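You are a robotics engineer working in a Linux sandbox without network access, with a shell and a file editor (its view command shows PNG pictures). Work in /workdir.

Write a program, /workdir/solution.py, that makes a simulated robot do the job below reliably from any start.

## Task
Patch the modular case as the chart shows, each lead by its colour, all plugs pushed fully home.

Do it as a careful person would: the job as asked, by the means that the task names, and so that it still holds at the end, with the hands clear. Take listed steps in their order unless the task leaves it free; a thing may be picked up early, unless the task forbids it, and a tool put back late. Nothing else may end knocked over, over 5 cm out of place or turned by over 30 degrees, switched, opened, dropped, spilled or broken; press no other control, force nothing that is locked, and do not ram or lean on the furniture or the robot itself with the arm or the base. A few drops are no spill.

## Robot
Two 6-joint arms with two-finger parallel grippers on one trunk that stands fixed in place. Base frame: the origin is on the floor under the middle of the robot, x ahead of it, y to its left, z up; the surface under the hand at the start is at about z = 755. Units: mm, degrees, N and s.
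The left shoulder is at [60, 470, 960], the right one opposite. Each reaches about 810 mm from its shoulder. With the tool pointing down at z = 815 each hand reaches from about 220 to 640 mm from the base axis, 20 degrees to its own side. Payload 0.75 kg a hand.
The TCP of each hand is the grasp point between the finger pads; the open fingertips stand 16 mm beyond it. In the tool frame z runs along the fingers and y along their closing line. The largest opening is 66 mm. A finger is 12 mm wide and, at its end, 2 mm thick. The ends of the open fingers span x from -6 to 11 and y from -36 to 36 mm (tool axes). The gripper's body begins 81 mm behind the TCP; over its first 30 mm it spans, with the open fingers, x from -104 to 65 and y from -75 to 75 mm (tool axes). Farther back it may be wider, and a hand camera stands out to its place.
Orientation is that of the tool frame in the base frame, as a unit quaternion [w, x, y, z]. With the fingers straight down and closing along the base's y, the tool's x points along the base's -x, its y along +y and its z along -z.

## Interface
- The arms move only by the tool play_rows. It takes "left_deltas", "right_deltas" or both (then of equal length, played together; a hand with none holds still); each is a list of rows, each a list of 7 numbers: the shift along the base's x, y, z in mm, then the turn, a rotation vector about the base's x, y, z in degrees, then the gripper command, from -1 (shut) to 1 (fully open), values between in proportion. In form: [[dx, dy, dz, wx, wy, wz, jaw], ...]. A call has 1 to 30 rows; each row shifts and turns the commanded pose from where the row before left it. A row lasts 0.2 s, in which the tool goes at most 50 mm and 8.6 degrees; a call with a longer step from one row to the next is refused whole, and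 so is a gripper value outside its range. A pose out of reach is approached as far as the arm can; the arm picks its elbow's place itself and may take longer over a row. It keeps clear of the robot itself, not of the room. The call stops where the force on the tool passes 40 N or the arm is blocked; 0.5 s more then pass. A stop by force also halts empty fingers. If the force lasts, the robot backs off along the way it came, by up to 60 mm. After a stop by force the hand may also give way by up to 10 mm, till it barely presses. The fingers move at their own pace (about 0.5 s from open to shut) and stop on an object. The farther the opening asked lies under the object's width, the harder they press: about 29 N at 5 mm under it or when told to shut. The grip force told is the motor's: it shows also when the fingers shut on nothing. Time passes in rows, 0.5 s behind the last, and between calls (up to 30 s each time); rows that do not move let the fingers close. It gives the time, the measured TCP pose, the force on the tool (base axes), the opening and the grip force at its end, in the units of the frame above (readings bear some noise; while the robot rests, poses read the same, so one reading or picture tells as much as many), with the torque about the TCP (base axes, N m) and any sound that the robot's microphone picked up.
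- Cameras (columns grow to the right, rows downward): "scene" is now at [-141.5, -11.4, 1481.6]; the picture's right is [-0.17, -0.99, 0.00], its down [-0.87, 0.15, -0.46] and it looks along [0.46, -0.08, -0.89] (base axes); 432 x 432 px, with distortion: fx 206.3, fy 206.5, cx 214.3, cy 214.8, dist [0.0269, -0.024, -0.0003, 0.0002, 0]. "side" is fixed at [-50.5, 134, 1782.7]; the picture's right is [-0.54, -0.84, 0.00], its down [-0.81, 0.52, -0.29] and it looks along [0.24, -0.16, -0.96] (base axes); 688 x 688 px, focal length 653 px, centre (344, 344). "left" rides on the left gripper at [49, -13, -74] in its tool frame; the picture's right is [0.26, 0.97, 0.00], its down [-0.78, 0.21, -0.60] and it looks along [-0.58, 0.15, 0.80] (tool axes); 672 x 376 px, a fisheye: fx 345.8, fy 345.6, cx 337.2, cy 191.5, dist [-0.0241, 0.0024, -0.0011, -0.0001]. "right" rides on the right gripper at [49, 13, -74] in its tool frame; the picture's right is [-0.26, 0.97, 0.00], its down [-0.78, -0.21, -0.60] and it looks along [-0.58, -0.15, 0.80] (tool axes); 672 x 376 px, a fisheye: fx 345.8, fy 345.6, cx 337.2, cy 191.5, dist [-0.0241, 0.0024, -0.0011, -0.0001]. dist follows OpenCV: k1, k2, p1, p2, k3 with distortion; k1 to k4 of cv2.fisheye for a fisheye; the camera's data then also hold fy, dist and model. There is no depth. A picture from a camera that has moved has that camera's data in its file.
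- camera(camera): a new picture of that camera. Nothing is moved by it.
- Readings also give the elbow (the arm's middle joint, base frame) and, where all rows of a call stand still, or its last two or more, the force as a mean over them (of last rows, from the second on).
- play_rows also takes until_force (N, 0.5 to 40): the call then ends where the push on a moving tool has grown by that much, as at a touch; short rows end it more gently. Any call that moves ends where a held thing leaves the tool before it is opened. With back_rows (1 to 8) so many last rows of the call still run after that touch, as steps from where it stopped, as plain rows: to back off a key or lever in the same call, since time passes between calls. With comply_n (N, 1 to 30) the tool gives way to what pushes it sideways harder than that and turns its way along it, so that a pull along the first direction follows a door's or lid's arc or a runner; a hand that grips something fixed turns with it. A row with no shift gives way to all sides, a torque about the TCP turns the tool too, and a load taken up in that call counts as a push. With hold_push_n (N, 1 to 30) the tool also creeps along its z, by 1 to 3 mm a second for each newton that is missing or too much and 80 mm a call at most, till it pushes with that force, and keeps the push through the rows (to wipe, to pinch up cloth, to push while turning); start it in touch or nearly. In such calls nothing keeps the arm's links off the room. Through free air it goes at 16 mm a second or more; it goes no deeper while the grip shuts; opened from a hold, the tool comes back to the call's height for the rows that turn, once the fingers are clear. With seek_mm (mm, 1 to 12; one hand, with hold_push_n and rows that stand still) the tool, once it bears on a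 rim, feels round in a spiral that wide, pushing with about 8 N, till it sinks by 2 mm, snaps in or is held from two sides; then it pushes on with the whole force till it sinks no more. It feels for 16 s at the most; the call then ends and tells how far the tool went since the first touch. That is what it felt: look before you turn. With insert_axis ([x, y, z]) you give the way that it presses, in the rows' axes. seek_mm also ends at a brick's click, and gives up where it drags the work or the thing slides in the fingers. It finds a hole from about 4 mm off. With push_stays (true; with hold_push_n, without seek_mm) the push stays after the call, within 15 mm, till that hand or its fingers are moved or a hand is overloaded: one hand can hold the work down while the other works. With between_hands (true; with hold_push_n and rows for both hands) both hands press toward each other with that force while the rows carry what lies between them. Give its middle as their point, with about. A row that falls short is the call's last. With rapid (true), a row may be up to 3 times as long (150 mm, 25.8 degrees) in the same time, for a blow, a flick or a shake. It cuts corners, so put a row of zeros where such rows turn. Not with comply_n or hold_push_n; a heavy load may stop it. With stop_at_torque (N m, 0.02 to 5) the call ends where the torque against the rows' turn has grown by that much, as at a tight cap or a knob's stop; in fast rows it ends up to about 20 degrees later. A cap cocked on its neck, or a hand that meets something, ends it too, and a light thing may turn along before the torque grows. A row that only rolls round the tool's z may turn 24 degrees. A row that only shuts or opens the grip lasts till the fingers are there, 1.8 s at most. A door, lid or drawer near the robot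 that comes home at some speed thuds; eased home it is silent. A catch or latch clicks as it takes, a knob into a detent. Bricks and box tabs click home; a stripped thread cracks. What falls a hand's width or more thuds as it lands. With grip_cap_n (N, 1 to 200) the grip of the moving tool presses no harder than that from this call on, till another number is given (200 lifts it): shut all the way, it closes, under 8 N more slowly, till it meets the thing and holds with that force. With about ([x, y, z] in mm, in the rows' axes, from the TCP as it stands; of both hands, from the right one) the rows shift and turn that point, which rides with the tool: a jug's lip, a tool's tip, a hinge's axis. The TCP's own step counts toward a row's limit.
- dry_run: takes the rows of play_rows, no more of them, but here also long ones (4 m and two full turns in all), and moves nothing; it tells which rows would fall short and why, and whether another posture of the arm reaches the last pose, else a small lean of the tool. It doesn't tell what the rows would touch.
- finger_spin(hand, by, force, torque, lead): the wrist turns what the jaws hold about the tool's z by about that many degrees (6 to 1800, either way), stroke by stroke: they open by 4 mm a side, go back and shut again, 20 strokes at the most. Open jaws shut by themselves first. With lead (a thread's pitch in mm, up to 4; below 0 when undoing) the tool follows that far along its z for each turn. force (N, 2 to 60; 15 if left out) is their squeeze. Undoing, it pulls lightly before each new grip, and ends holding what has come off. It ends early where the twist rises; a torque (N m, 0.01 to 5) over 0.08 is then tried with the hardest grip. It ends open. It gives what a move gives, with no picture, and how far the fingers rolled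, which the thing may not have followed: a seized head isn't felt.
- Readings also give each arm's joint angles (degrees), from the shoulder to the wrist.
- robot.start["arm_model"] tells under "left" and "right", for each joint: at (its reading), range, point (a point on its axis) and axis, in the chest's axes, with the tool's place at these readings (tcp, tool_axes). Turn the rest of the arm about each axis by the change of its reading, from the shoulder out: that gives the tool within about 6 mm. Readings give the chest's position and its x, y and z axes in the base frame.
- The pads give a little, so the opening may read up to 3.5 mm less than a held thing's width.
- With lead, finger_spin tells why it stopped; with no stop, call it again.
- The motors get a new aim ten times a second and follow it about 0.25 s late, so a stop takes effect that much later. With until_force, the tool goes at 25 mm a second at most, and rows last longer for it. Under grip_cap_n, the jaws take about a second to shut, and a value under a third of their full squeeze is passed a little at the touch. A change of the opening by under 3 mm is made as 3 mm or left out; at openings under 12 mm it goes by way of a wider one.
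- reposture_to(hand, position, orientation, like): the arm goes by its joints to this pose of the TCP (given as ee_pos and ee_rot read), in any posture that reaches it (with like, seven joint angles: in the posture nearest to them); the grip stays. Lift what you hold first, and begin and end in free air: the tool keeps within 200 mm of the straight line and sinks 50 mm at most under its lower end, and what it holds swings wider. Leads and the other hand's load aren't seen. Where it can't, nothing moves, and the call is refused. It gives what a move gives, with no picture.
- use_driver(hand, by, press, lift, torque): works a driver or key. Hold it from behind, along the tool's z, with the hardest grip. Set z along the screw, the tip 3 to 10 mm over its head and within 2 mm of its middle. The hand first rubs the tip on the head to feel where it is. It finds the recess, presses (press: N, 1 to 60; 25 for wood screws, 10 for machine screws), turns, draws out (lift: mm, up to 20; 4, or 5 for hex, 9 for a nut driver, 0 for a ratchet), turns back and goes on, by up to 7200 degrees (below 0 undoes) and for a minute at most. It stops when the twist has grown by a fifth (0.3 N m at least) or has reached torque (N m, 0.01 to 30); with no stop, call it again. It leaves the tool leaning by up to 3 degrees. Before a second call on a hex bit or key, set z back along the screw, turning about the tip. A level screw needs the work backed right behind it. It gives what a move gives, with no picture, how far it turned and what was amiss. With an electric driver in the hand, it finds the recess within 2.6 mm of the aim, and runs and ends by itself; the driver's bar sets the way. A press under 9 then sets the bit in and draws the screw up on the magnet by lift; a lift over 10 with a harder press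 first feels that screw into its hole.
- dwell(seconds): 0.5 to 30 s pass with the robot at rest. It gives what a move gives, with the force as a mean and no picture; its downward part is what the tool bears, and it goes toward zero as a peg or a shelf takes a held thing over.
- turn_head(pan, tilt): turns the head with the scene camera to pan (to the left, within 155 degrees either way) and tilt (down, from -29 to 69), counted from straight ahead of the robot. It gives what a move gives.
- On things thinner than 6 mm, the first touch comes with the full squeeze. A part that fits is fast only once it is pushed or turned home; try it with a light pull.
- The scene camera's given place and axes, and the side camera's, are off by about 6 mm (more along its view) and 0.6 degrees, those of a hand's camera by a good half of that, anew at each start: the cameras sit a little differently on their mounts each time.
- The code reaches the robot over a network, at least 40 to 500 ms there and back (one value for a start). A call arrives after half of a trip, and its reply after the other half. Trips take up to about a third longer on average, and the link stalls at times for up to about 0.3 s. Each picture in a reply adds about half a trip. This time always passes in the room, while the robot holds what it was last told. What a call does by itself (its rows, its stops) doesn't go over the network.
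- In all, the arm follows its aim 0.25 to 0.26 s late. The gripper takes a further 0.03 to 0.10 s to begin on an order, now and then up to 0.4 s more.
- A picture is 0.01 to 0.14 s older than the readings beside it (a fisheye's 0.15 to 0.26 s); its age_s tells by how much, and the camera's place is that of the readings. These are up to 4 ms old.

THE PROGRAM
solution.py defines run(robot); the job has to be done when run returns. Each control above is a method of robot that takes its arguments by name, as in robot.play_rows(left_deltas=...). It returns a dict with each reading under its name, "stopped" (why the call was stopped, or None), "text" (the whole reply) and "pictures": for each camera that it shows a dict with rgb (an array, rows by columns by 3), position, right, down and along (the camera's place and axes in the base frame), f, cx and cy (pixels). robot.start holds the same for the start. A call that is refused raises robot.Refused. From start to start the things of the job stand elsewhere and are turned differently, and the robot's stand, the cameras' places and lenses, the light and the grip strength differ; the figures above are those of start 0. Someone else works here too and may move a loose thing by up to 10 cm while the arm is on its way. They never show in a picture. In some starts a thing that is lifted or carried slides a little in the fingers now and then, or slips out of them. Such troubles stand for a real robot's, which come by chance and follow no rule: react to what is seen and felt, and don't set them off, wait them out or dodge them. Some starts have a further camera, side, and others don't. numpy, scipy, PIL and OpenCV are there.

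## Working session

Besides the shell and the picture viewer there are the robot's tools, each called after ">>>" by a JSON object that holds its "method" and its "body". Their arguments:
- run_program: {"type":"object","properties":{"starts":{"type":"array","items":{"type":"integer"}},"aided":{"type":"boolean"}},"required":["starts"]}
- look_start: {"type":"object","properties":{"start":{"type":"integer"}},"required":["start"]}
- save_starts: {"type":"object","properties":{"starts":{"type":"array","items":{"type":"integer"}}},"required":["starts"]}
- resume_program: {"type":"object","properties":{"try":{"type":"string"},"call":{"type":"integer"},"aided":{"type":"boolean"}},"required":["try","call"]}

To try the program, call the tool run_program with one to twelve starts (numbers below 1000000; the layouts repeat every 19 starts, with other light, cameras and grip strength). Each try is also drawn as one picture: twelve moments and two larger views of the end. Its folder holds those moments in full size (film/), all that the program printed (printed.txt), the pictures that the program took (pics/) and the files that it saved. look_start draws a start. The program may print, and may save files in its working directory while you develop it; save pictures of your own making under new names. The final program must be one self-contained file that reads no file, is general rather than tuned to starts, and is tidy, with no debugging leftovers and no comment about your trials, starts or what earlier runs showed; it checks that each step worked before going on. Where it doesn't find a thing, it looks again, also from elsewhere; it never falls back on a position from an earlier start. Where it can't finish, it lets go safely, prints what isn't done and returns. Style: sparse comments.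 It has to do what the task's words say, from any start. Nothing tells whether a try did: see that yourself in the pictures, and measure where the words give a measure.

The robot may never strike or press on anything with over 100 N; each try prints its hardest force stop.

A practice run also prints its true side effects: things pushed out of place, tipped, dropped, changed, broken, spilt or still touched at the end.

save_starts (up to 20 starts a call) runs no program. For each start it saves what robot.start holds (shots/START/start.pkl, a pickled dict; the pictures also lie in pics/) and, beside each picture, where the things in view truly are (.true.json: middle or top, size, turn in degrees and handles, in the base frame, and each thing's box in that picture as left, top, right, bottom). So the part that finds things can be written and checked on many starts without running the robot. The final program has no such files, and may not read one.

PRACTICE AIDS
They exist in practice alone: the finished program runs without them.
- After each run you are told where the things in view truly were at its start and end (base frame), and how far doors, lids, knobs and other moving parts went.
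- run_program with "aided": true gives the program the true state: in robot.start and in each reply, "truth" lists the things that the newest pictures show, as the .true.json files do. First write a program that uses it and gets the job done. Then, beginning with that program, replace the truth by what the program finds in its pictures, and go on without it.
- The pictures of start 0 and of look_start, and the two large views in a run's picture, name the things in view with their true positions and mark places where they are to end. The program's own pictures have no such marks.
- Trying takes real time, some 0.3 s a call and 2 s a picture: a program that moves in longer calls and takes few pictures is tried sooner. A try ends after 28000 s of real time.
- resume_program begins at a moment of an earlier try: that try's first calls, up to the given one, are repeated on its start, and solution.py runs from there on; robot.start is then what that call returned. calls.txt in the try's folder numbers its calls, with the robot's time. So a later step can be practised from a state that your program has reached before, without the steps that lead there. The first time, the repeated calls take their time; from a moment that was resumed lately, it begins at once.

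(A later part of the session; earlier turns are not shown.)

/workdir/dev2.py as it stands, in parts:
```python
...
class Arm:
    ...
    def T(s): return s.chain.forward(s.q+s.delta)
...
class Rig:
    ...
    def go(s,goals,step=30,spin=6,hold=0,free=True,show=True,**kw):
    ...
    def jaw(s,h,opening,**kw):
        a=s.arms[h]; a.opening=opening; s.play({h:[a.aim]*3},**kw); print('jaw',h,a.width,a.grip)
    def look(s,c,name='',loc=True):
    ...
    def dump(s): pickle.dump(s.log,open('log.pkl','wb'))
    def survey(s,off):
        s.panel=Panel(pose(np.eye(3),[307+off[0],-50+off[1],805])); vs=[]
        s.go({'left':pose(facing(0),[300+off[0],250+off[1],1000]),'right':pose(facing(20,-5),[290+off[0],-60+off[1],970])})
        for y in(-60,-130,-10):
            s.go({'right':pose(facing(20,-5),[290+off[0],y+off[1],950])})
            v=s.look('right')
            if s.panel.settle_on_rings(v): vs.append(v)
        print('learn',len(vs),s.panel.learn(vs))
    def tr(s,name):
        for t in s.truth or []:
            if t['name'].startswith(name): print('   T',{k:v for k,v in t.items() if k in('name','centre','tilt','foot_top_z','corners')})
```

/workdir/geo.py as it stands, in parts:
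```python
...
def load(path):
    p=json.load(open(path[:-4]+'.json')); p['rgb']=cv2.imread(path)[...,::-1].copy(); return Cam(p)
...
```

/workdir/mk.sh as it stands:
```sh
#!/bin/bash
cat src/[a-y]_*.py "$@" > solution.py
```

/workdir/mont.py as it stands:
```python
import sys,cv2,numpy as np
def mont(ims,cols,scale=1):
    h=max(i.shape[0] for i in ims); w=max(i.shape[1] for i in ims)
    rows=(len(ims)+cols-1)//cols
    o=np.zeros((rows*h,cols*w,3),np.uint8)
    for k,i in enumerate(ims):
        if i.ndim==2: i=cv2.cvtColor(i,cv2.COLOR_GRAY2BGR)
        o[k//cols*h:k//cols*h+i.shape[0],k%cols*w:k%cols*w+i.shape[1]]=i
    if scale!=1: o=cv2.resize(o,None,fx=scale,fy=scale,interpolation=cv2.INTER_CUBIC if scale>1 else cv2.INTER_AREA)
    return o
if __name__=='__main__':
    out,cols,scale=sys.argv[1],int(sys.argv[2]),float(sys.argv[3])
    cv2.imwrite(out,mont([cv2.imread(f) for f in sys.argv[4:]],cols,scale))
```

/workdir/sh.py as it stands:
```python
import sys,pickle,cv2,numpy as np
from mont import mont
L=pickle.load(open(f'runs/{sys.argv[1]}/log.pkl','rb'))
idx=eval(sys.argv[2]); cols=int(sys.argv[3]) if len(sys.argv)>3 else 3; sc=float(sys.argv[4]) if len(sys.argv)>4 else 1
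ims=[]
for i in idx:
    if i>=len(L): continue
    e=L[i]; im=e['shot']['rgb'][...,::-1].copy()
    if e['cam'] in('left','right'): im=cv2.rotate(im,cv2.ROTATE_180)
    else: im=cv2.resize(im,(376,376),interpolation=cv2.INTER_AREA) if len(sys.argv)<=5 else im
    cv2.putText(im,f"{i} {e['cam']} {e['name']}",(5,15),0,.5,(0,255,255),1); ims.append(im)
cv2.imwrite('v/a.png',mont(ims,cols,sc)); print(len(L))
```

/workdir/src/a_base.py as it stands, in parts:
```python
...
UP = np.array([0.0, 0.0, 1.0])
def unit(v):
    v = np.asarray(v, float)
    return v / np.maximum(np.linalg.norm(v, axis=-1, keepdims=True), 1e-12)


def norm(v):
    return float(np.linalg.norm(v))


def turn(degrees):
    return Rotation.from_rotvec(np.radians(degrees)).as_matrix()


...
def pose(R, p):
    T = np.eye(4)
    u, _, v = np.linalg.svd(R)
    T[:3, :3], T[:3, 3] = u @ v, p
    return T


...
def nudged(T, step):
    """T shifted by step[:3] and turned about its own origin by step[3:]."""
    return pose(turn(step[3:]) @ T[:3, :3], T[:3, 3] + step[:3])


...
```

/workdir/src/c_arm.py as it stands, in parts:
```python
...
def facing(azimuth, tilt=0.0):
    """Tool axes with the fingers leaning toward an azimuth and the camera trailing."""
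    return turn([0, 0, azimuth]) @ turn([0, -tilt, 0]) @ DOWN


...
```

View /workdir/v/a.png

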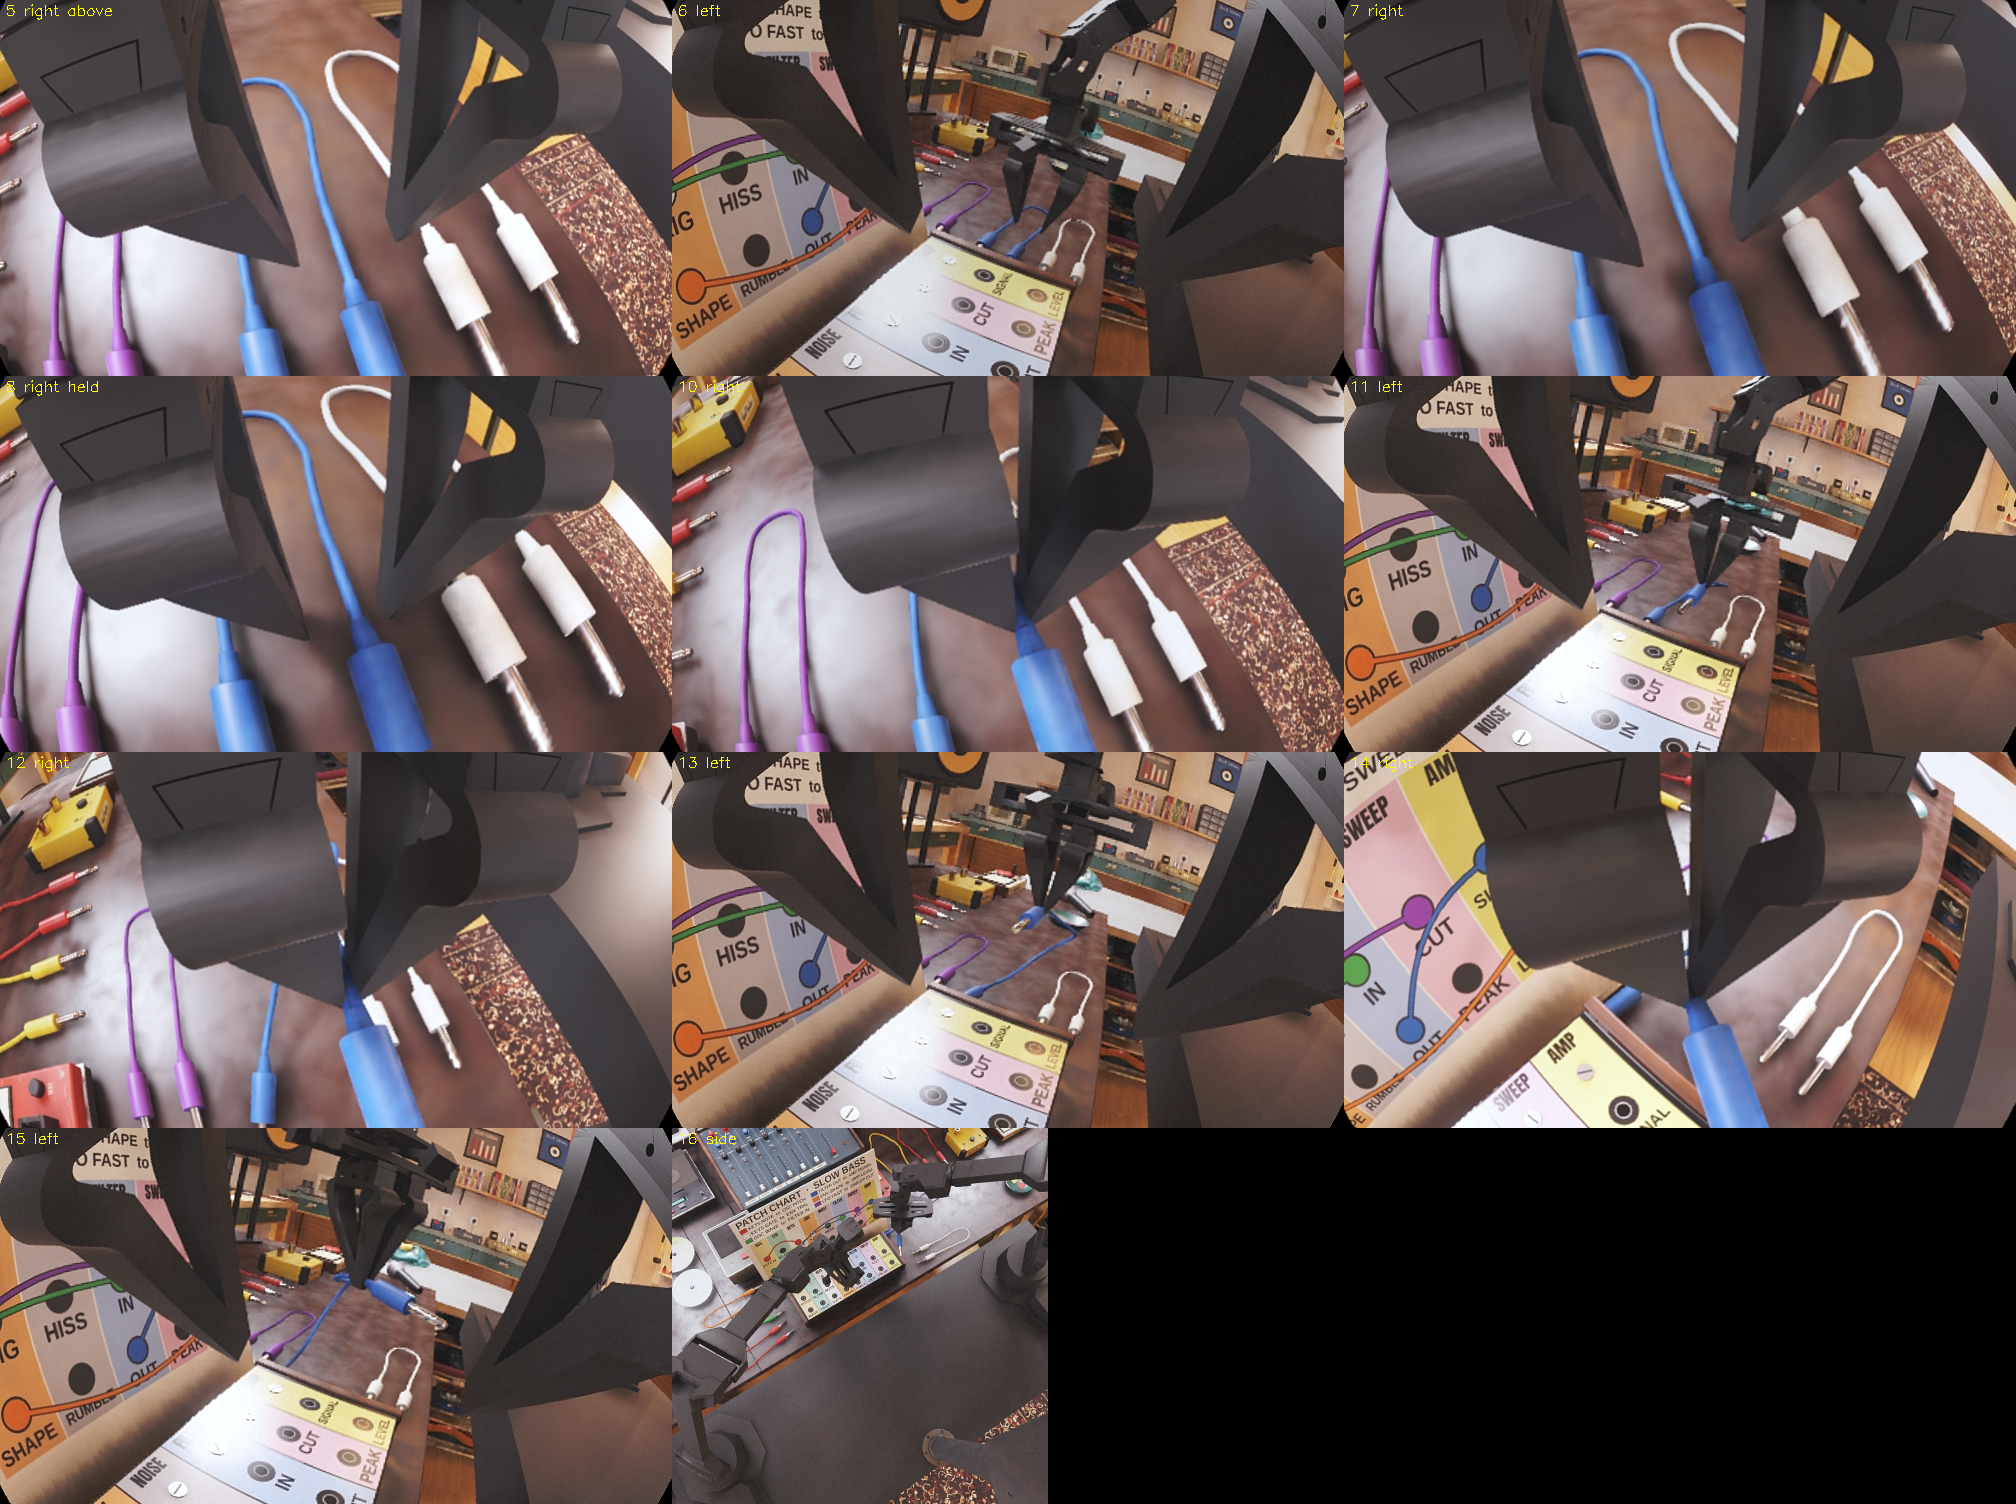

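```bash
cd /workdir; cat > e4.py <<'E'
def run(robot):
    r=Rig(robot)
    try: main(r)
    finally: r.dump()
def main(r):
    R=r.arms['right']; Lf=r.arms['left']; R.opening=0
    r.go({'right':pose(facing(0),[300,-300,1000]),'left':pose(facing(-90,55),[300,20,1000])},step=20); r.look('left'); r.tr('blue')
    r.go({'right':pose(facing(0),[300,-300,1120])},step=20,hold=8); r.look('left'); r.tr('blue')
    r.go({'right':pose(facing(0,45),[360,-300,1120])},step=20,hold=8); r.look('left'); r.tr('blue')
    r.go({'right':pose(facing(0,85),[380,-300,1080])},step=20,hold=8); r.look('left'); r.tr('blue')
    r.go({'right':pose(facing(0,85),[380,-300,960])},step=15,hold=4); r.look('left'); r.tr('blue')
    r.go({'right':pose(facing(0,85),[380,-300,900])},step=15,hold=4); r.look('left'); r.tr('blue')
E
./mk.sh dev2.py e4.py
```

```text
(no output)
```

>>> {"method": "resume_program", "body": {"try": "004_start0", "call": 30, "aided": true}}

```text
start 0: the program ran to its end; ended at 44 s after 12 calls; force stops 1, the hardest at 64 N; side effects: mod blue a is still touched; mod blue lead is still touched; picture: runs/005_start0/film.png
truly, at the start (base frame, mm): red modular lead middle [273.0, 301.0, 758.0]; red modular plug middle [271.0, 194.0, 762.0], turned 57.0 degrees; red modular plug middle [307.0, 199.0, 762.0], turned -180.0 degrees; white modular lead middle [267.0, -413.0, 758.0]; white modular plug middle [254.0, -306.0, 762.0], turned 143.0 degrees; white modular plug middle [290.0, -308.0, 762.0], turned 36.0 degrees; green modular lead middle [360.0, 297.0, 758.0]; green modular plug middle [342.0, 190.0, 762.0], turned 11.0 degrees; green modular plug middle [378.0, 190.0, 762.0], turned 167.0 degrees; blue modular lead middle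 [336.0, -408.0, 758.0]; blue modular plug middle [328.0, -301.0, 762.0], turned 159.0 degrees; blue modular plug middle [364.0, -304.0, 762.0], turned 50.0 degrees; orange modular lead middle [434.0, 315.0, 758.0]; orange modular plug middle [416.0, 209.0, 762.0], turned 12.0 degrees; orange modular plug middle [452.0, 208.0, 762.0], turned 173.0 degrees; purple modular lead middle [434.0, -417.0, 758.0]
truly, at the end (base frame, mm): red modular lead middle [273.0, 301.0, 758.0]; red modular plug middle [271.0, 194.0, 762.0], turned 57.0 degrees; red modular plug middle [307.0, 199.0, 762.0], turned -180.0 degrees; white modular lead middle [267.0, -413.0, 758.0]; white modular plug middle [254.0, -306.0, 762.0], turned 143.0 degrees; white modular plug middle [290.0, -308.0, 762.0], turned 36.0 degrees; green modular lead middle [360.0, 297.0, 758.0]; green modular plug middle [342.0, 190.0, 762.0], turned 11.0 degrees; green modular plug middle [378.0, 190.0, 762.0], turned 167.0 degrees; blue modular lead middle [469.0, -345.0, 871.0]; blue modular plug middle [389.0, -305.0, 853.0], turned -3.0 degrees; blue modular plug middle [445.0, -308.0, 774.0], turned -113.0 degrees; orange modular lead middle [434.0, 315.0, 758.0]; orange modular plug middle [416.0, 209.0, 762.0], turned 12.0 degrees; orange modular plug middle [452.0, 208.0, 762.0], turned 173.0 degrees; purple modular lead middle [434.0, -417.0, 758.0]
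 {'name': 'blue modular plug', 'centre': [326.0, -300.0, 812.0], 'tilt': 5, 'foot_top_z': [776.0, 848.0]}
   >> ['stops so far: 1, the hardest at 64 N']
t=34.8 right at [ 357.5 -298.4 1121. ] miss=[-2.5  1.6  1.   0.  -0.   1.1] F=[6.9 6.7 5.8] w=1.9 g=28.5 q=[ 47.2 -24.4 113.6 -35.5  61.3  55.2]
   T {'name': 'blue modular lead', 'centre': [403.0, -297.0, 1002.0], 'corners': [[416.0, -273.0, 863.0], [354.0, -297.0, 1105.0], [354.0, -297.0, 1105.0], [412.0, -315.0, 998.0]]}
   T {'name': 'blue modular plug', 'centre': [332.0, -297.0, 1081.0], 'tilt': 42, 'foot_top_z': [1050.0, 1111.0]}
   T {'name': 'blue modular plug', 'centre': [415.0, -269.0, 830.0], 'tilt': 7, 'foot_top_z': [794.0, 866.0]}
   >> ['stops so far: 1, the hardest at 64 N']
t=38.4 right at [ 381.1 -302.3 1078. ] miss=[ 1.1 -2.3 -2.  -0.4  0.1  0.1] F=[0.2 0.5 5.3] w=1.9 g=29.8 q=[  53.9  -19.1  142.9 -107.4   57.5  126.8]
   T {'name': 'blue modular lead', 'centre': [424.0, -314.0, 970.0], 'corners': [[435.0, -301.0, 829.0], [389.0, -304.0, 1064.0], [389.0, -304.0, 1064.0], [433.0, -331.0, 967.0]]}
   T {'name': 'blue modular plug', 'centre': [387.0, -305.0, 1030.0], 'tilt': 3, 'foot_top_z': [995.0, 1066.0]}
   T {'name': 'blue modular plug', 'centre': [434.0, -300.0, 796.0], 'tilt': 3, 'foot_top_z': [761.0, 831.0]}
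   >> ['stops so far: 1, the hardest at 64 N']
t=41.5 right at [ 378.5 -299.9  959.8] miss=[-1.5  0.1 -0.2 -0.2 -0.1  0.3] F=[2.1 0.8 6.7] w=2.0 g=29.4 q=[  54.8    5.6  151.1 -121.4   72.1  159.9]
   T {'name': 'blue modular lead', 'centre': [464.0, -335.0, 902.0], 'corners': [[387.0, -304.0, 946.0], [387.0, -304.0, 946.0], [496.0, -366.0, 913.0], [505.0, -347.0, 867.0]]}
   T {'name': 'blue modular plug', 'centre': [385.0, -304.0, 913.0], 'tilt': 3, 'foot_top_z': [877.0, 948.0]}
   T {'name': 'blue modular plug', 'centre': [445.0, -306.0, 777.0], 'tilt': 53, 'foot_top_z': [749.0, 805.0]}
   >> ['stops so far: 1, the hardest at 64 N']
t=43.8 right at [ 382.9 -300.3  900.3] miss=[ 2.9 -0.3  0.3  0.5 -0.2 -0.3] F=[-3.9 -4.5  7.2] w=2.0 g=29.0 q=[  54.1   22.5  149.6 -124.8   80.6  174. ]
   T {'name': 'blue modular lead', 'centre': [469.0, -345.0, 871.0], 'corners': [[391.0, -305.0, 887.0], [391.0, -305.0, 887.0], [502.0, -381.0, 894.0], [516.0, -361.0, 855.0]]}
   T {'name': 'blue modular plug', 'centre': [389.0, -305.0, 853.0], 'tilt': 3, 'foot_top_z': [818.0, 889.0]}
   T {'name': 'blue modular plug', 'centre': [445.0, -308.0, 774.0], 'tilt': 60, 'foot_top_z': [750.0, 798.0]}
```

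```bash
cd /workdir; python3 sh.py 005_start0 "range(6)"
```

```text
6
```

View /workdir/v/a.png

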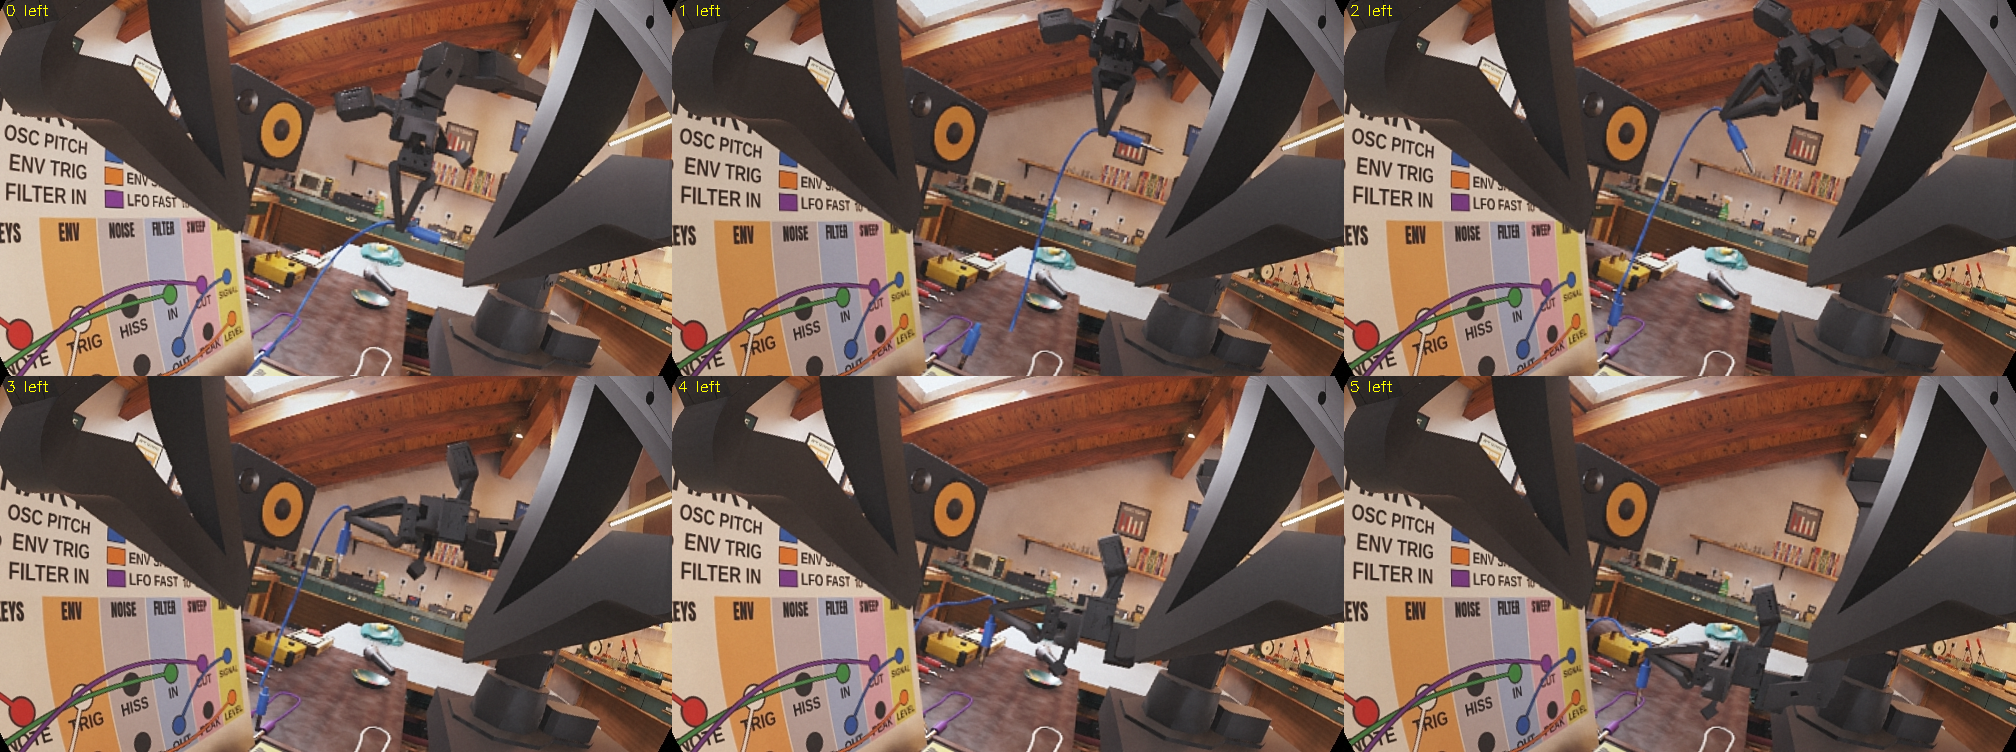

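```bash
cd /workdir; cat > e5.py <<'E'
def run(robot):
    r=Rig(robot)
    try: main(r)
    finally: r.dump()
def plug(r,name,near):
    P=[t for t in r.truth if t['name']==name+' modular plug']; t=min(P,key=lambda t:norm(np.array(t['centre'])-near))
    return np.array(t['centre']),t
def main(r):
    r.survey((0,0)); R=r.arms['right']; Lf=r.arms['left']
    R.opening=30
    r.go({'right':pose(facing(-45,-15),[320,-150,900]),'left':pose(facing(-60,20),[280,60,930])}); r.look('left')
    r.go({'right':pose(facing(30,10),[300,-150,880])}); r.look('right')
    p=np.array([326.5,-313,800.]); O=facing(-95,-38)
    r.go({'right':pose(O,p+[0,-10,60])}); r.go({'right':pose(O,p)}); r.look('right','above'); r.look('left')
    r.go({'right':pose(O,p-[0,0,17])},step=10); r.look('right')
    r.go({'right':pose(O,p-[0,0,36])},step=2,free=False,until_force=5); r.look('right')
    r.go({'right':pose(O,R.T[:3,3]+[0,0,1.5])})
    r.jaw('right',0); r.look('right','held'); r.look('left'); r.tr('blue')
    r.go({'right':pose(O,p+[0,0,60])},step=15); r.look('right'); r.look('left'); r.tr('blue')
    r.go({'right':pose(facing(-20,0),[320,-270,900])},step=15); 
    r.go({'right':pose(facing(45,52),[322,-196,880])},step=15); r.look('right'); r.look('left'); r.tr('blue')
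    r.go({'right':pose(facing(45,52),[322,-196,875])},step=15); r.look('right'); r.look('left'); r.look('side'); r.tr('blue')
E
./mk.sh dev2.py e5.py
```

```text
(no output)
```

>>> {"method": "run_program", "body": {"starts": [0], "aided": true}}

```text
start 0: the program ran to its end; ended at 35 s after 34 calls; force stops 0; side effects: mod blue a is still touched; picture: runs/006_start0/film.png
truly, at the start (base frame, mm): red modular lead middle [273.0, 301.0, 758.0]; red modular plug middle [271.0, 194.0, 762.0], turned 57.0 degrees; red modular plug middle [307.0, 199.0, 762.0], turned -180.0 degrees; white modular lead middle [267.0, -413.0, 758.0]; white modular plug middle [254.0, -306.0, 762.0], turned 143.0 degrees; white modular plug middle [290.0, -308.0, 762.0], turned 36.0 degrees; green modular lead middle [360.0, 297.0, 758.0]; green modular plug middle [342.0, 190.0, 762.0], turned 11.0 degrees; green modular plug middle [378.0, 190.0, 762.0], turned 167.0 degrees; blue modular lead middle [336.0, -408.0, 758.0]; blue modular plug middle [328.0, -301.0, 762.0], turned 159.0 degrees; blue modular plug middle [364.0, -304.0, 762.0], turned 50.0 degrees; orange modular lead middle [434.0, 315.0, 758.0]; orange modular plug middle [416.0, 209.0, 762.0], turned 12.0 degrees; orange modular plug middle [452.0, 208.0, 762.0], turned 173.0 degrees; purple modular lead middle [434.0, -417.0, 758.0]
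truly, at the end (base frame, mm): red modular lead middle [273.0, 301.0, 758.0]; red modular plug middle [271.0, 194.0, 762.0], turned 57.0 degrees; red modular plug middle [307.0, 199.0, 762.0], turned -180.0 degrees; white modular lead middle [267.0, -413.0, 758.0]; white modular plug middle [254.0, -306.0, 762.0], turned 143.0 degrees; white modular plug middle [290.0, -308.0, 762.0], turned 36.0 degrees; green modular lead middle [360.0, 297.0, 758.0]; green modular plug middle [342.0, 190.0, 762.0], turned 11.0 degrees; green modular plug middle [378.0, 190.0, 762.0], turned 167.0 degrees; blue modular lead middle [385.0, -157.0, 860.0]; blue modular plug middle [325.0, -193.0, 851.0], turned 41.0 degrees; blue modular plug middle [395.0, -250.0, 770.0], turned -2.0 degrees; orange modular lead middle [434.0, 315.0, 758.0]; orange modular plug middle [416.0, 209.0, 762.0], turned 12.0 degrees; orange modular plug middle [452.0, 208.0, 762.0], turned 173.0 degrees; purple modular lead middle [434.0, -417.0, 758.0]
55.0, 770.0]}
   T {'name': 'blue modular plug', 'centre': [364.0, -304.0, 762.0], 'tilt': 90, 'foot_top_z': [755.0, 769.0]}
t=25.8 right at [ 326.8 -312.3  859.7] miss=[ 0.3  0.7 -0.3  0.3 -0.2  0.5] F=[-0.9  1.5 -8.9] w=12.7 g=28.7 q=[  7.2   3.7 139.7  57.9  44.6  52.9]
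look right  0 [ 0.4 -0.1 -0.3  0.9  0.6  2.9] [ 326.8 -312.3  859.7]
look left  19 [-0.9 -0.   0.2  1.8 -1.1  4.6] [280.4  58.7 924.1]
   T {'name': 'blue modular lead', 'centre': [329.0, -403.0, 796.0], 'corners': [[326.0, -332.0, 848.0], [305.0, -455.0, 796.0], [323.0, -460.0, 781.0], [364.0, -337.0, 763.0]]}
   T {'name': 'blue modular plug', 'centre': [329.0, -299.0, 848.0], 'tilt': 91, 'foot_top_z': [841.0, 856.0]}
   T {'name': 'blue modular plug', 'centre': [369.0, -304.0, 762.0], 'tilt': 88, 'foot_top_z': [751.0, 773.0]}
t=29.4 right at [ 320.5 -271.5  897.7] miss=[ 0.5 -1.5 -2.3  0.1  0.9  0.4] F=[-8.8 -6.5 -1.6] w=12.7 g=28.8 q=[ 36.5   3.2 119.2  -0.1  58.1  53.2]
   >> ['right hand out of reach, approached as far as the arm can: row 14 (row 14: joint 4, 6 at its end (1 is at the shoulder); short by 3.0 mm and 4.0 degrees)']
t=33.3 right at [ 322.4 -202.5  879.1] miss=[ 0.4 -6.5 -0.9 -0.6  3.4 -2.5] F=[-0.1 -0.1  5. ] w=12.7 g=29.4 q=[  46.1   -0.1  147.1 -174.2   15.3  174.7]
look right  0 [ 0.4 -0.1 -0.3  0.9  0.6  2.9] [ 322.4 -202.5  879.1]
look left  19 [-0.9 -0.   0.3  1.6 -1.2  4.8] [280.2  58.5 923.9]
   T {'name': 'blue modular lead', 'centre': [393.0, -167.0, 869.0], 'corners': [[424.0, -124.0, 877.0], [329.0, -202.0, 887.0], [394.0, -220.0, 787.0], [426.0, -129.0, 889.0]]}
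   T {'name': 'blue modular plug', 'centre': [326.0, -203.0, 855.0], 'tilt': 6, 'foot_top_z': [819.0, 890.0]}
   T {'name': 'blue modular plug', 'centre': [391.0, -250.0, 772.0], 'tilt': 63, 'foot_top_z': [750.0, 795.0]}
t=34.6 right at [ 319.2 -192.1  874.6] miss=[-2.8  3.9 -0.4 -0.5 -0.3  1. ] F=[ 2.4 -0.6  6. ] w=12.7 g=29.4 q=[  47.6    2.5  147.7 -175.7   21.1  173. ]
look right  0 [ 0.4 -0.1 -0.3  0.9  0.6  2.9] [ 319.2 -192.1  874.6]
look left  19 [-0.9 -0.   0.2  1.8 -1.1  4.6] [280.4  58.6 924.1]
   T {'name': 'blue modular lead', 'centre': [385.0, -157.0, 860.0], 'corners': [[412.0, -111.0, 862.0], [325.0, -191.0, 884.0], [394.0, -219.0, 783.0], [414.0, -112.0, 871.0]]}
   T {'name': 'blue modular plug', 'centre': [325.0, -193.0, 851.0], 'tilt': 3, 'foot_top_z': [815.0, 886.0]}
   T {'name': 'blue modular plug', 'centre': [395.0, -250.0, 770.0], 'tilt': 67, 'foot_top_z': [749.0, 791.0]}
```

```bash
cd /workdir; sed -n 6,24p runs/006_start0/printed.txt | cut -c1-200; python3 sh.py 006_start0 "[4,5,7,9,10,11,12,15,16,17]"; python3 - <<'E'
import pickle,cv2
L=pickle.load(open('/workdir/runs/006_start0/log.pkl','rb'))
a=cv2.imread('/workdir/v/a.png'); a[-376:,672:672+672]=cv2.resize(L[17]['shot']['rgb'][130:318,270:606,::-1],None,fx=2,fy=2); cv2.imwrite('/workdir/v/a.png',a)
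E
```

```text
learn 3 42
t=8.0 right at [ 322.4 -148.6  902.3] miss=[ 2.4  1.4  2.3 -1.4 -0.3 -0.5] F=[10.7 11.  -1.7] w=30.0 g=0.1 q=[44.2 17.3 98.9 15.2 65.4 83.3]
t=8.0 left at [276.5  60.5 923.5] miss=[-3.5  0.5 -6.5  0.4  1.3  0.1] F=[-5.9 11.5 -0.8] w=66.0 g=0.1 q=[ 62.1  13.1 101.8   0.2  46.2   2.2]
look left  0 [0. 0. 0. 0. 0. 0.] [276.5  60.5 923.5]
t=11.5 right at [ 299.  -151.2  881.6] miss=[-1.  -1.2  1.6  0.2  1.3  1.3] F=[ 8.8 10.2 -2.1] w=30.0 g=0.0 q=[ 54.5  11.3 111.7  -3.6  48.5  25.5]
look right  27 [ 0.4 -0.1 -0.3  0.9  0.6  2.9] [ 294.6 -148.1  883.5]
t=16.6 right at [ 324.  -320.1  866.6] miss=[-2.5  2.9  6.6 -1.1  1.  -0.4] F=[ 9.4  1.  -4.6] w=30.0 g=0.0 q=[  6.4   1.5 139.6  53.7  45.6  58. ]
t=17.9 right at [ 325.8 -314.6  798.2] miss=[-0.7 -1.6 -1.8 -0.4  0.3 -0.4] F=[ 1.5 -1.1  5.2] w=30.0 g=0.1 q=[  7.2  16.  141.3  71.5  38.1  35.4]
look right above 0 [ 0.4 -0.1 -0.3  0.9  0.6  2.9] [ 325.8 -314.6  798.2]
look left  19 [-1.  -0.   0.2  1.8 -1.1  4.6] [280.8  58.8 923.9]
t=19.1 right at [ 328.3 -312.4  783.2] miss=[ 1.8  0.6  0.2 -0.1 -0.5  0.1] F=[-6.8 -2.2  5.5] w=30.0 g=0.0 q=[  7.4  19.7 140.8  76.3  37.3  29. ]
look right  0 [ 0.4 -0.1 -0.3  0.9  0.6  2.9] [ 328.3 -312.4  783.2]
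   >> ["stopped in row 8 (right hand): the force on the tool changed by as much as was asked; the commanded pose now lies on the row's line, as far along as the tool got"]
t=21.5 right at [ 328.2 -313.3  772.7] miss=[ 1.7 -0.3  8.7  0.1 -0.2 -0.4] F=[ 0.  -1.7  1.3] w=29.9 g=0.0 q=[  7.2  22.1 140.7  79.3  37.   25.7]
look right  0 [ 0.4 -0.1 -0.3  0.9  0.6  2.9] [ 328.2 -313.3  772.7]
t=22.3 right at [ 328.1 -313.4  773.7] miss=[-0.1 -0.1 -0.5 -0.3  0.1  0.4] F=[-1.6 -0.7 -9.8] w=30.0 g=0.0 q=[  7.2  21.9 140.2  77.2  37.1  27.3]
jaw right 12.7 29.4
look right held 0 [ 0.4 -0.1 -0.3  0.9  0.6  2.9] [ 328.1 -313.   774.2]
look left  18 [-0.9 -0.   0.2  1.8 -1.1  4.7] [280.4  58.6 924.2]
18
```

View /workdir/v/a.png

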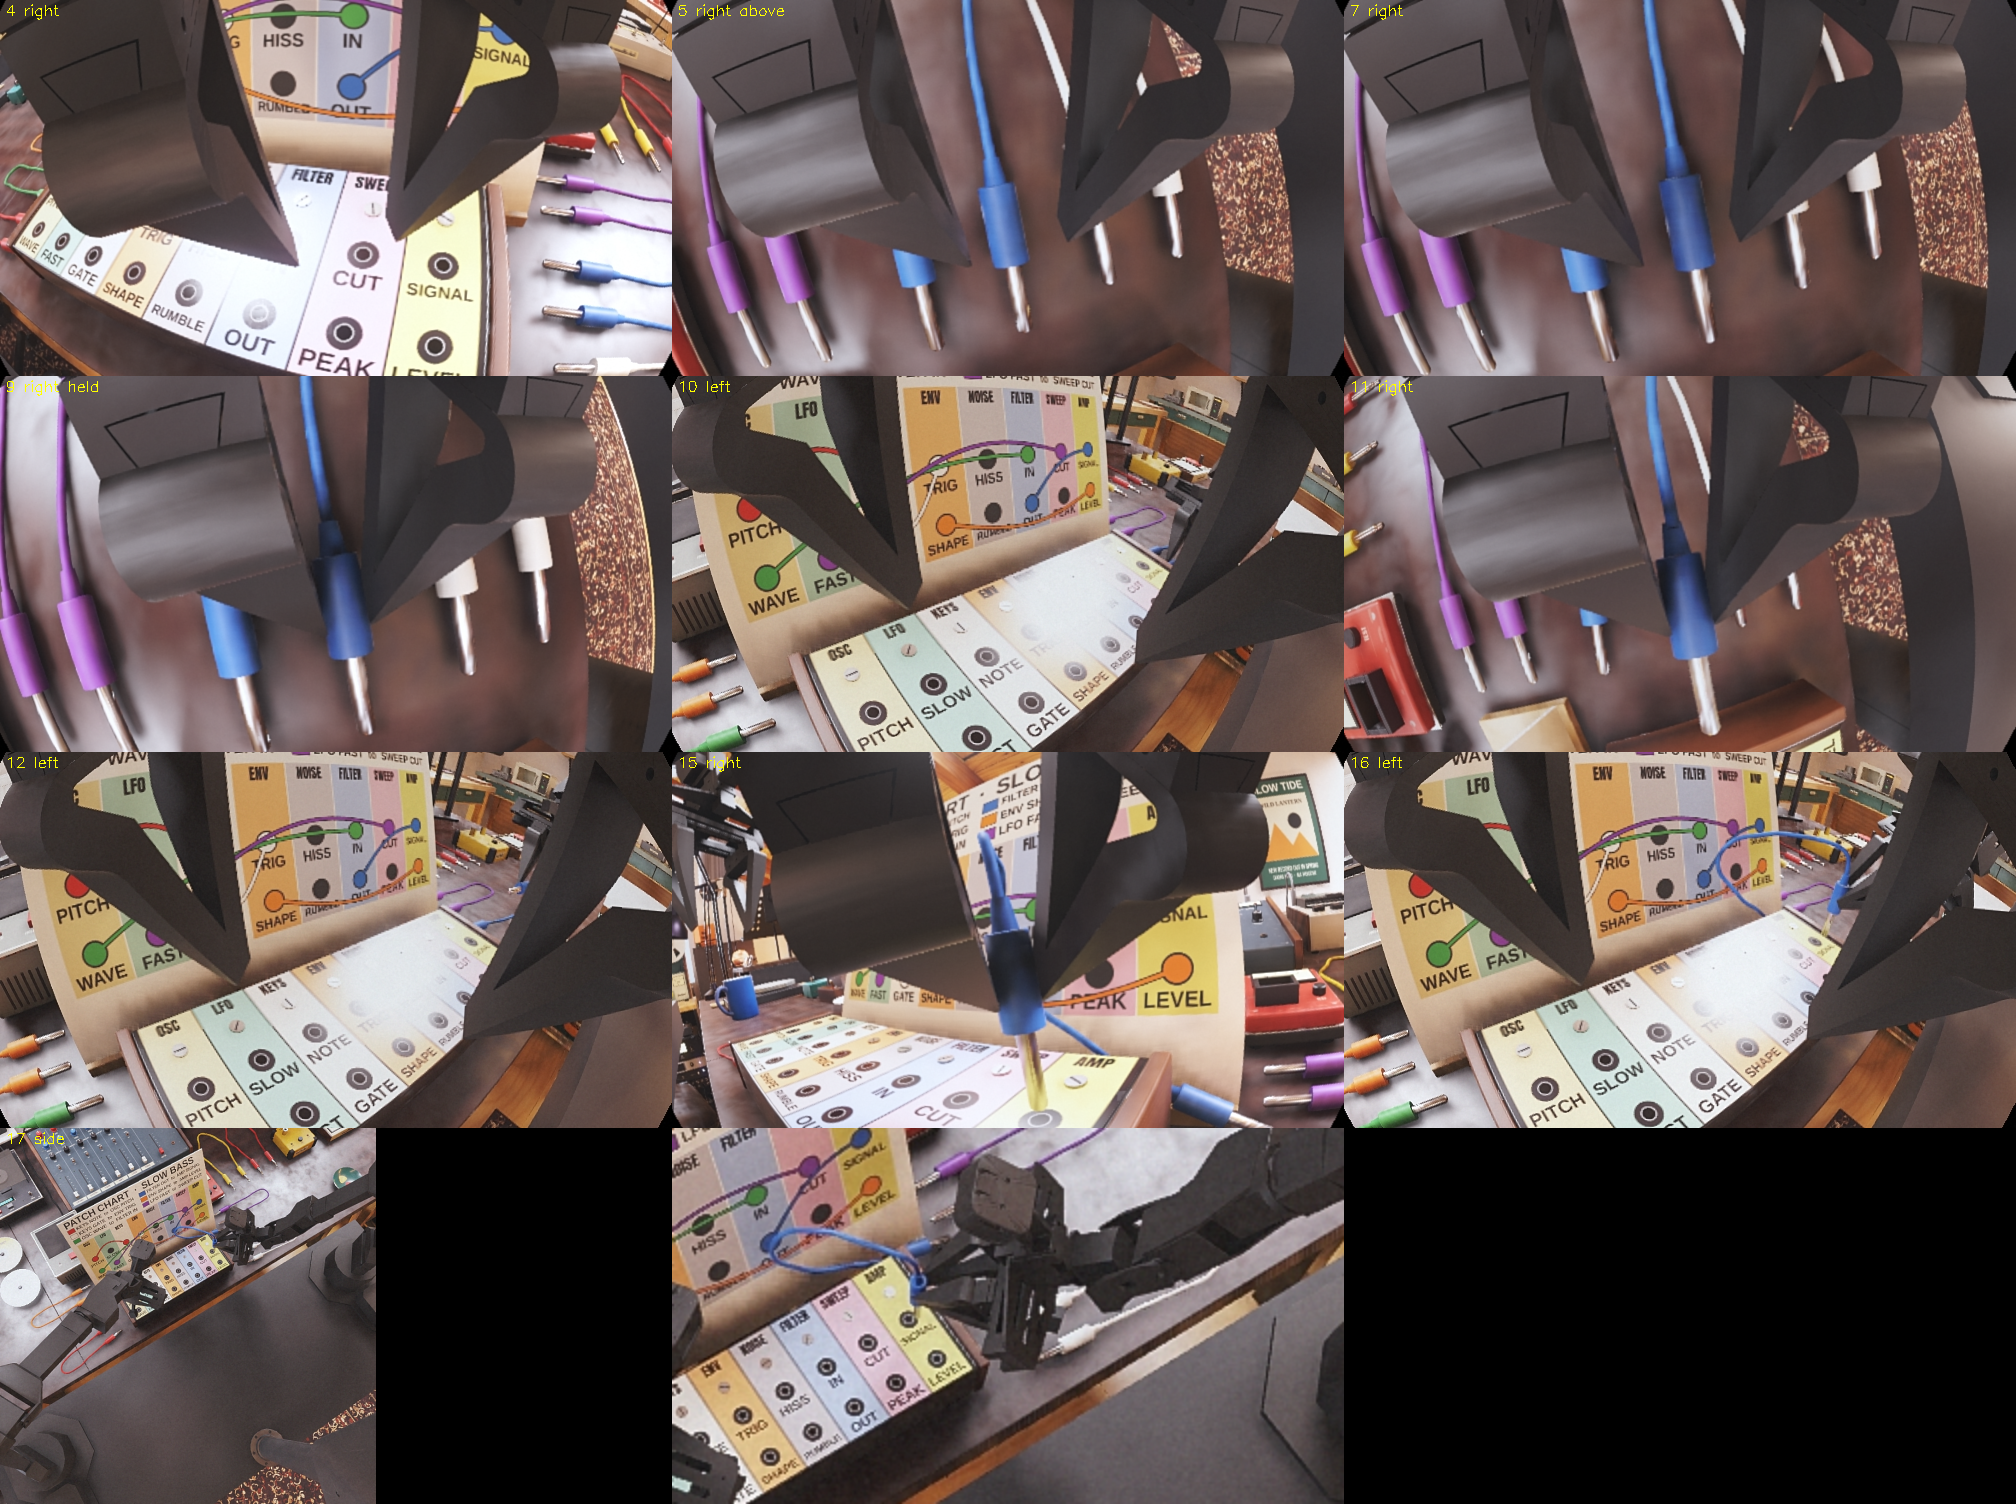

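```bash
cd /workdir; cat > e6.py <<'E'
def run(robot):
    r=Rig(robot)
    try: main(r)
    finally: r.dump()
def plug(r,name,near):
    P=[t for t in r.truth if t['name']==name+' modular plug']; t=min(P,key=lambda t:norm(np.array(t['centre'])-near))
    L=[t for t in r.truth if t['name']==name+' modular lead'][0]
    c=np.array(t['centre']); rear=min(np.array(L['corners']),key=lambda k:norm(k-c-[0,0,33]))
    return c,unit(c-rear),t['tilt']
def main(r):
    t0=time.time()
    R=r.arms['right']; R.opening=0; R.delta=np.array([ 0.4,-0.1,-0.3,0.9,0.6,2.9]); J=np.array([328,-190,805.])
    r.go({'right':nudged(R.T,np.array([0,0,5,0,0,-30.])),'left':pose(facing(-90,35),[300,-40,930])})
    for k in range(3):
        r.look('right'); c,d,tilt=plug(r,'blue',J); print(c,d,tilt)
        w=np.degrees(np.cross(d,-UP))*(k<1); T=nudged(R.T,np.r_[0,0,0,w]); c2=R.T[:3,3]+turn(w)@(c-R.T[:3,3])
        T[:3,3]+=J+[0,0,41]-c2
        r.go({'right':T})
    r.look('left'); T=R.T.copy(); print(time.time()-t0)
    for k in range(16):
        T[2,3]-=2.5
        r.go({'right':T},free=False); 
        if k%2: r.look('right'); print(plug(r,'blue',J))
        if R.F[2]>25: break
    r.look('left');print(time.time()-t0)
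E
./mk.sh dev2.py e6.py
```

```text
(no output)
```

>>> {"method": "resume_program", "body": {"try": "006_start0", "call": 34, "aided": true}}

```text
start 0: the program ran to its end; ended at 53 s after 33 calls; force stops 0; side effects: mod blue a is still touched; picture: runs/007_start0/film.png
truly, at the start (base frame, mm): red modular lead middle [273.0, 301.0, 758.0]; red modular plug middle [271.0, 194.0, 762.0], turned 57.0 degrees; red modular plug middle [307.0, 199.0, 762.0], turned -180.0 degrees; white modular lead middle [267.0, -413.0, 758.0]; white modular plug middle [254.0, -306.0, 762.0], turned 143.0 degrees; white modular plug middle [290.0, -308.0, 762.0], turned 36.0 degrees; green modular lead middle [360.0, 297.0, 758.0]; green modular plug middle [342.0, 190.0, 762.0], turned 11.0 degrees; green modular plug middle [378.0, 190.0, 762.0], turned 167.0 degrees; blue modular lead middle [336.0, -408.0, 758.0]; blue modular plug middle [328.0, -301.0, 762.0], turned 159.0 degrees; blue modular plug middle [364.0, -304.0, 762.0], turned 50.0 degrees; orange modular lead middle [434.0, 315.0, 758.0]; orange modular plug middle [416.0, 209.0, 762.0], turned 12.0 degrees; orange modular plug middle [452.0, 208.0, 762.0], turned 173.0 degrees; purple modular lead middle [434.0, -417.0, 758.0]
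truly, at the end (base frame, mm): red modular lead middle [273.0, 301.0, 758.0]; red modular plug middle [271.0, 194.0, 762.0], turned 57.0 degrees; red modular plug middle [307.0, 199.0, 762.0], turned -180.0 degrees; white modular lead middle [267.0, -413.0, 758.0]; white modular plug middle [254.0, -306.0, 762.0], turned 143.0 degrees; white modular plug middle [290.0, -308.0, 762.0], turned 36.0 degrees; green modular lead middle [360.0, 297.0, 758.0]; green modular plug middle [342.0, 190.0, 762.0], turned 11.0 degrees; green modular plug middle [378.0, 190.0, 762.0], turned 167.0 degrees; blue modular lead middle [390.0, -158.0, 839.0]; blue modular plug middle [329.0, -190.0, 812.0], turned 12.0 degrees; blue modular plug middle [395.0, -250.0, 766.0], turned 0.0 degrees; orange modular lead middle [434.0, 315.0, 758.0]; orange modular plug middle [416.0, 209.0, 762.0], turned 12.0 degrees; orange modular plug middle [452.0, 208.0, 762.0], turned 173.0 degrees; purple modular lead middle [434.0, -417.0, 758.0]
28.4 q=[  64.7   10.5  141.7 -110.    38.3  145.8]
t=43.1 right at [ 319.9 -189.4  861.2] miss=[ 0.1  0.4  2.8 -0.  -0.8  0.1] F=[3.1 1.4 6.7] w=12.7 g=28.4 q=[  65.2   11.   141.8 -110.5   39.3  146.5]
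(array([ 328., -190.,  839.]), array([ 0.,  0., -1.]), 1)
t=44.0 right at [ 319.7 -189.5  857.4] miss=[-0.2  0.3  1.5 -0.2  0.   0.3] F=[1.1 2.1 4. ] w=12.7 g=29.2 q=[  64.8   11.4  141.8 -110.9   38.4  146.7]
t=44.8 right at [ 319.5 -189.2  854.5] miss=[-0.3  0.6  1.1 -0.  -0.2  0.4] F=[0.8 2.3 7.4] w=12.7 g=29.2 q=[  64.9   12.1  141.9 -112.1   38.9  148.3]
(array([ 328., -191.,  832.]), array([ 0.,  0., -1.]), 2)
t=45.8 right at [ 320.8 -188.5  852.1] miss=[ 1.   1.3  1.2 -0.  -0.2  0.1] F=[-6.6 -7.8  7.7] w=12.7 g=29.1 q=[  64.9   12.9  141.6 -112.4   39.2  148.8]
t=46.6 right at [ 320.9 -188.6  850.7] miss=[ 1.1  1.2  2.2  0.3 -0.4 -0.1] F=[-0.1  3.6  4.5] w=12.7 g=28.7 q=[  65.    13.3  141.6 -112.9   39.6  149.9]
(array([ 329., -190.,  828.]), array([ 0.,  0., -1.]), 0)
t=47.4 right at [ 321.  -188.6  848.5] miss=[ 1.2  1.2  2.5  0.3 -0.3  0. ] F=[1.4 3.8 7.2] w=12.7 g=29.1 q=[  64.8   13.7  141.7 -113.8   39.6  150.7]
t=48.2 right at [ 321.  -188.4  846.9] miss=[ 1.1  1.4  3.5  0.3 -0.3  0.1] F=[1.8 0.1 7.8] w=12.7 g=29.0 q=[  64.8   14.1  141.7 -114.2   39.7  151.2]
(array([ 329., -190.,  824.]), array([ 0.,  0., -1.]), 0)
t=49.1 right at [ 320.6 -188.5  845.6] miss=[ 0.7  1.3  4.7  0.4 -0.5  0.2] F=[ 0.3  2.3 10.3] w=12.7 g=29.1 q=[  64.9   14.4  141.9 -114.9   40.1  152.1]
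t=49.9 right at [ 320.7 -188.4  844.4] miss=[ 0.8  1.4  6.   0.4 -0.8  0. ] F=[ 0.8  0.9 12.7] w=12.7 g=28.7 q=[  65.1   14.9  141.9 -115.2   40.7  152.7]
(array([ 329., -190.,  822.]), array([ 0.,  0., -1.]), 0)
t=50.7 right at [ 320.8 -188.4  841.6] miss=[ 1.   1.4  5.7  0.4 -0.7  0.4] F=[-1.3  1.9 11.7] w=12.7 g=28.7 q=[  64.8   15.4  142.  -116.6   40.7  153.8]
t=51.5 right at [ 321.1 -187.9  836.3] miss=[ 1.3  1.9  2.9  0.3 -0.3  0.1] F=[ -6.7 -10.2  12.9] w=12.7 g=28.5 q=[  64.8   16.5  141.6 -116.6   40.6  154.3]
(array([ 329., -190.,  814.]), array([ 0.,  0., -1.]), 1)
   >> ['heard: snap']
t=52.4 right at [ 320.9 -187.8  836.1] miss=[ 1.1  2.   5.2  0.3 -0.6  0.1] F=[ 1.3  2.5 11.9] w=12.7 g=28.9 q=[  65.    16.7  141.7 -116.9   41.1  154.8]
t=53.1 right at [ 321.  -188.   834.6] miss=[ 1.2  1.8  6.2  0.6 -0.8  0.5] F=[-3.9 -0.3 15.8] w=12.7 g=29.0 q=[  64.8   17.1  142.  -118.5   41.5  156.2]
(array([ 329., -190.,  812.]), array([ 0.,  0., -1.]), 0)
64.54437732696533
```

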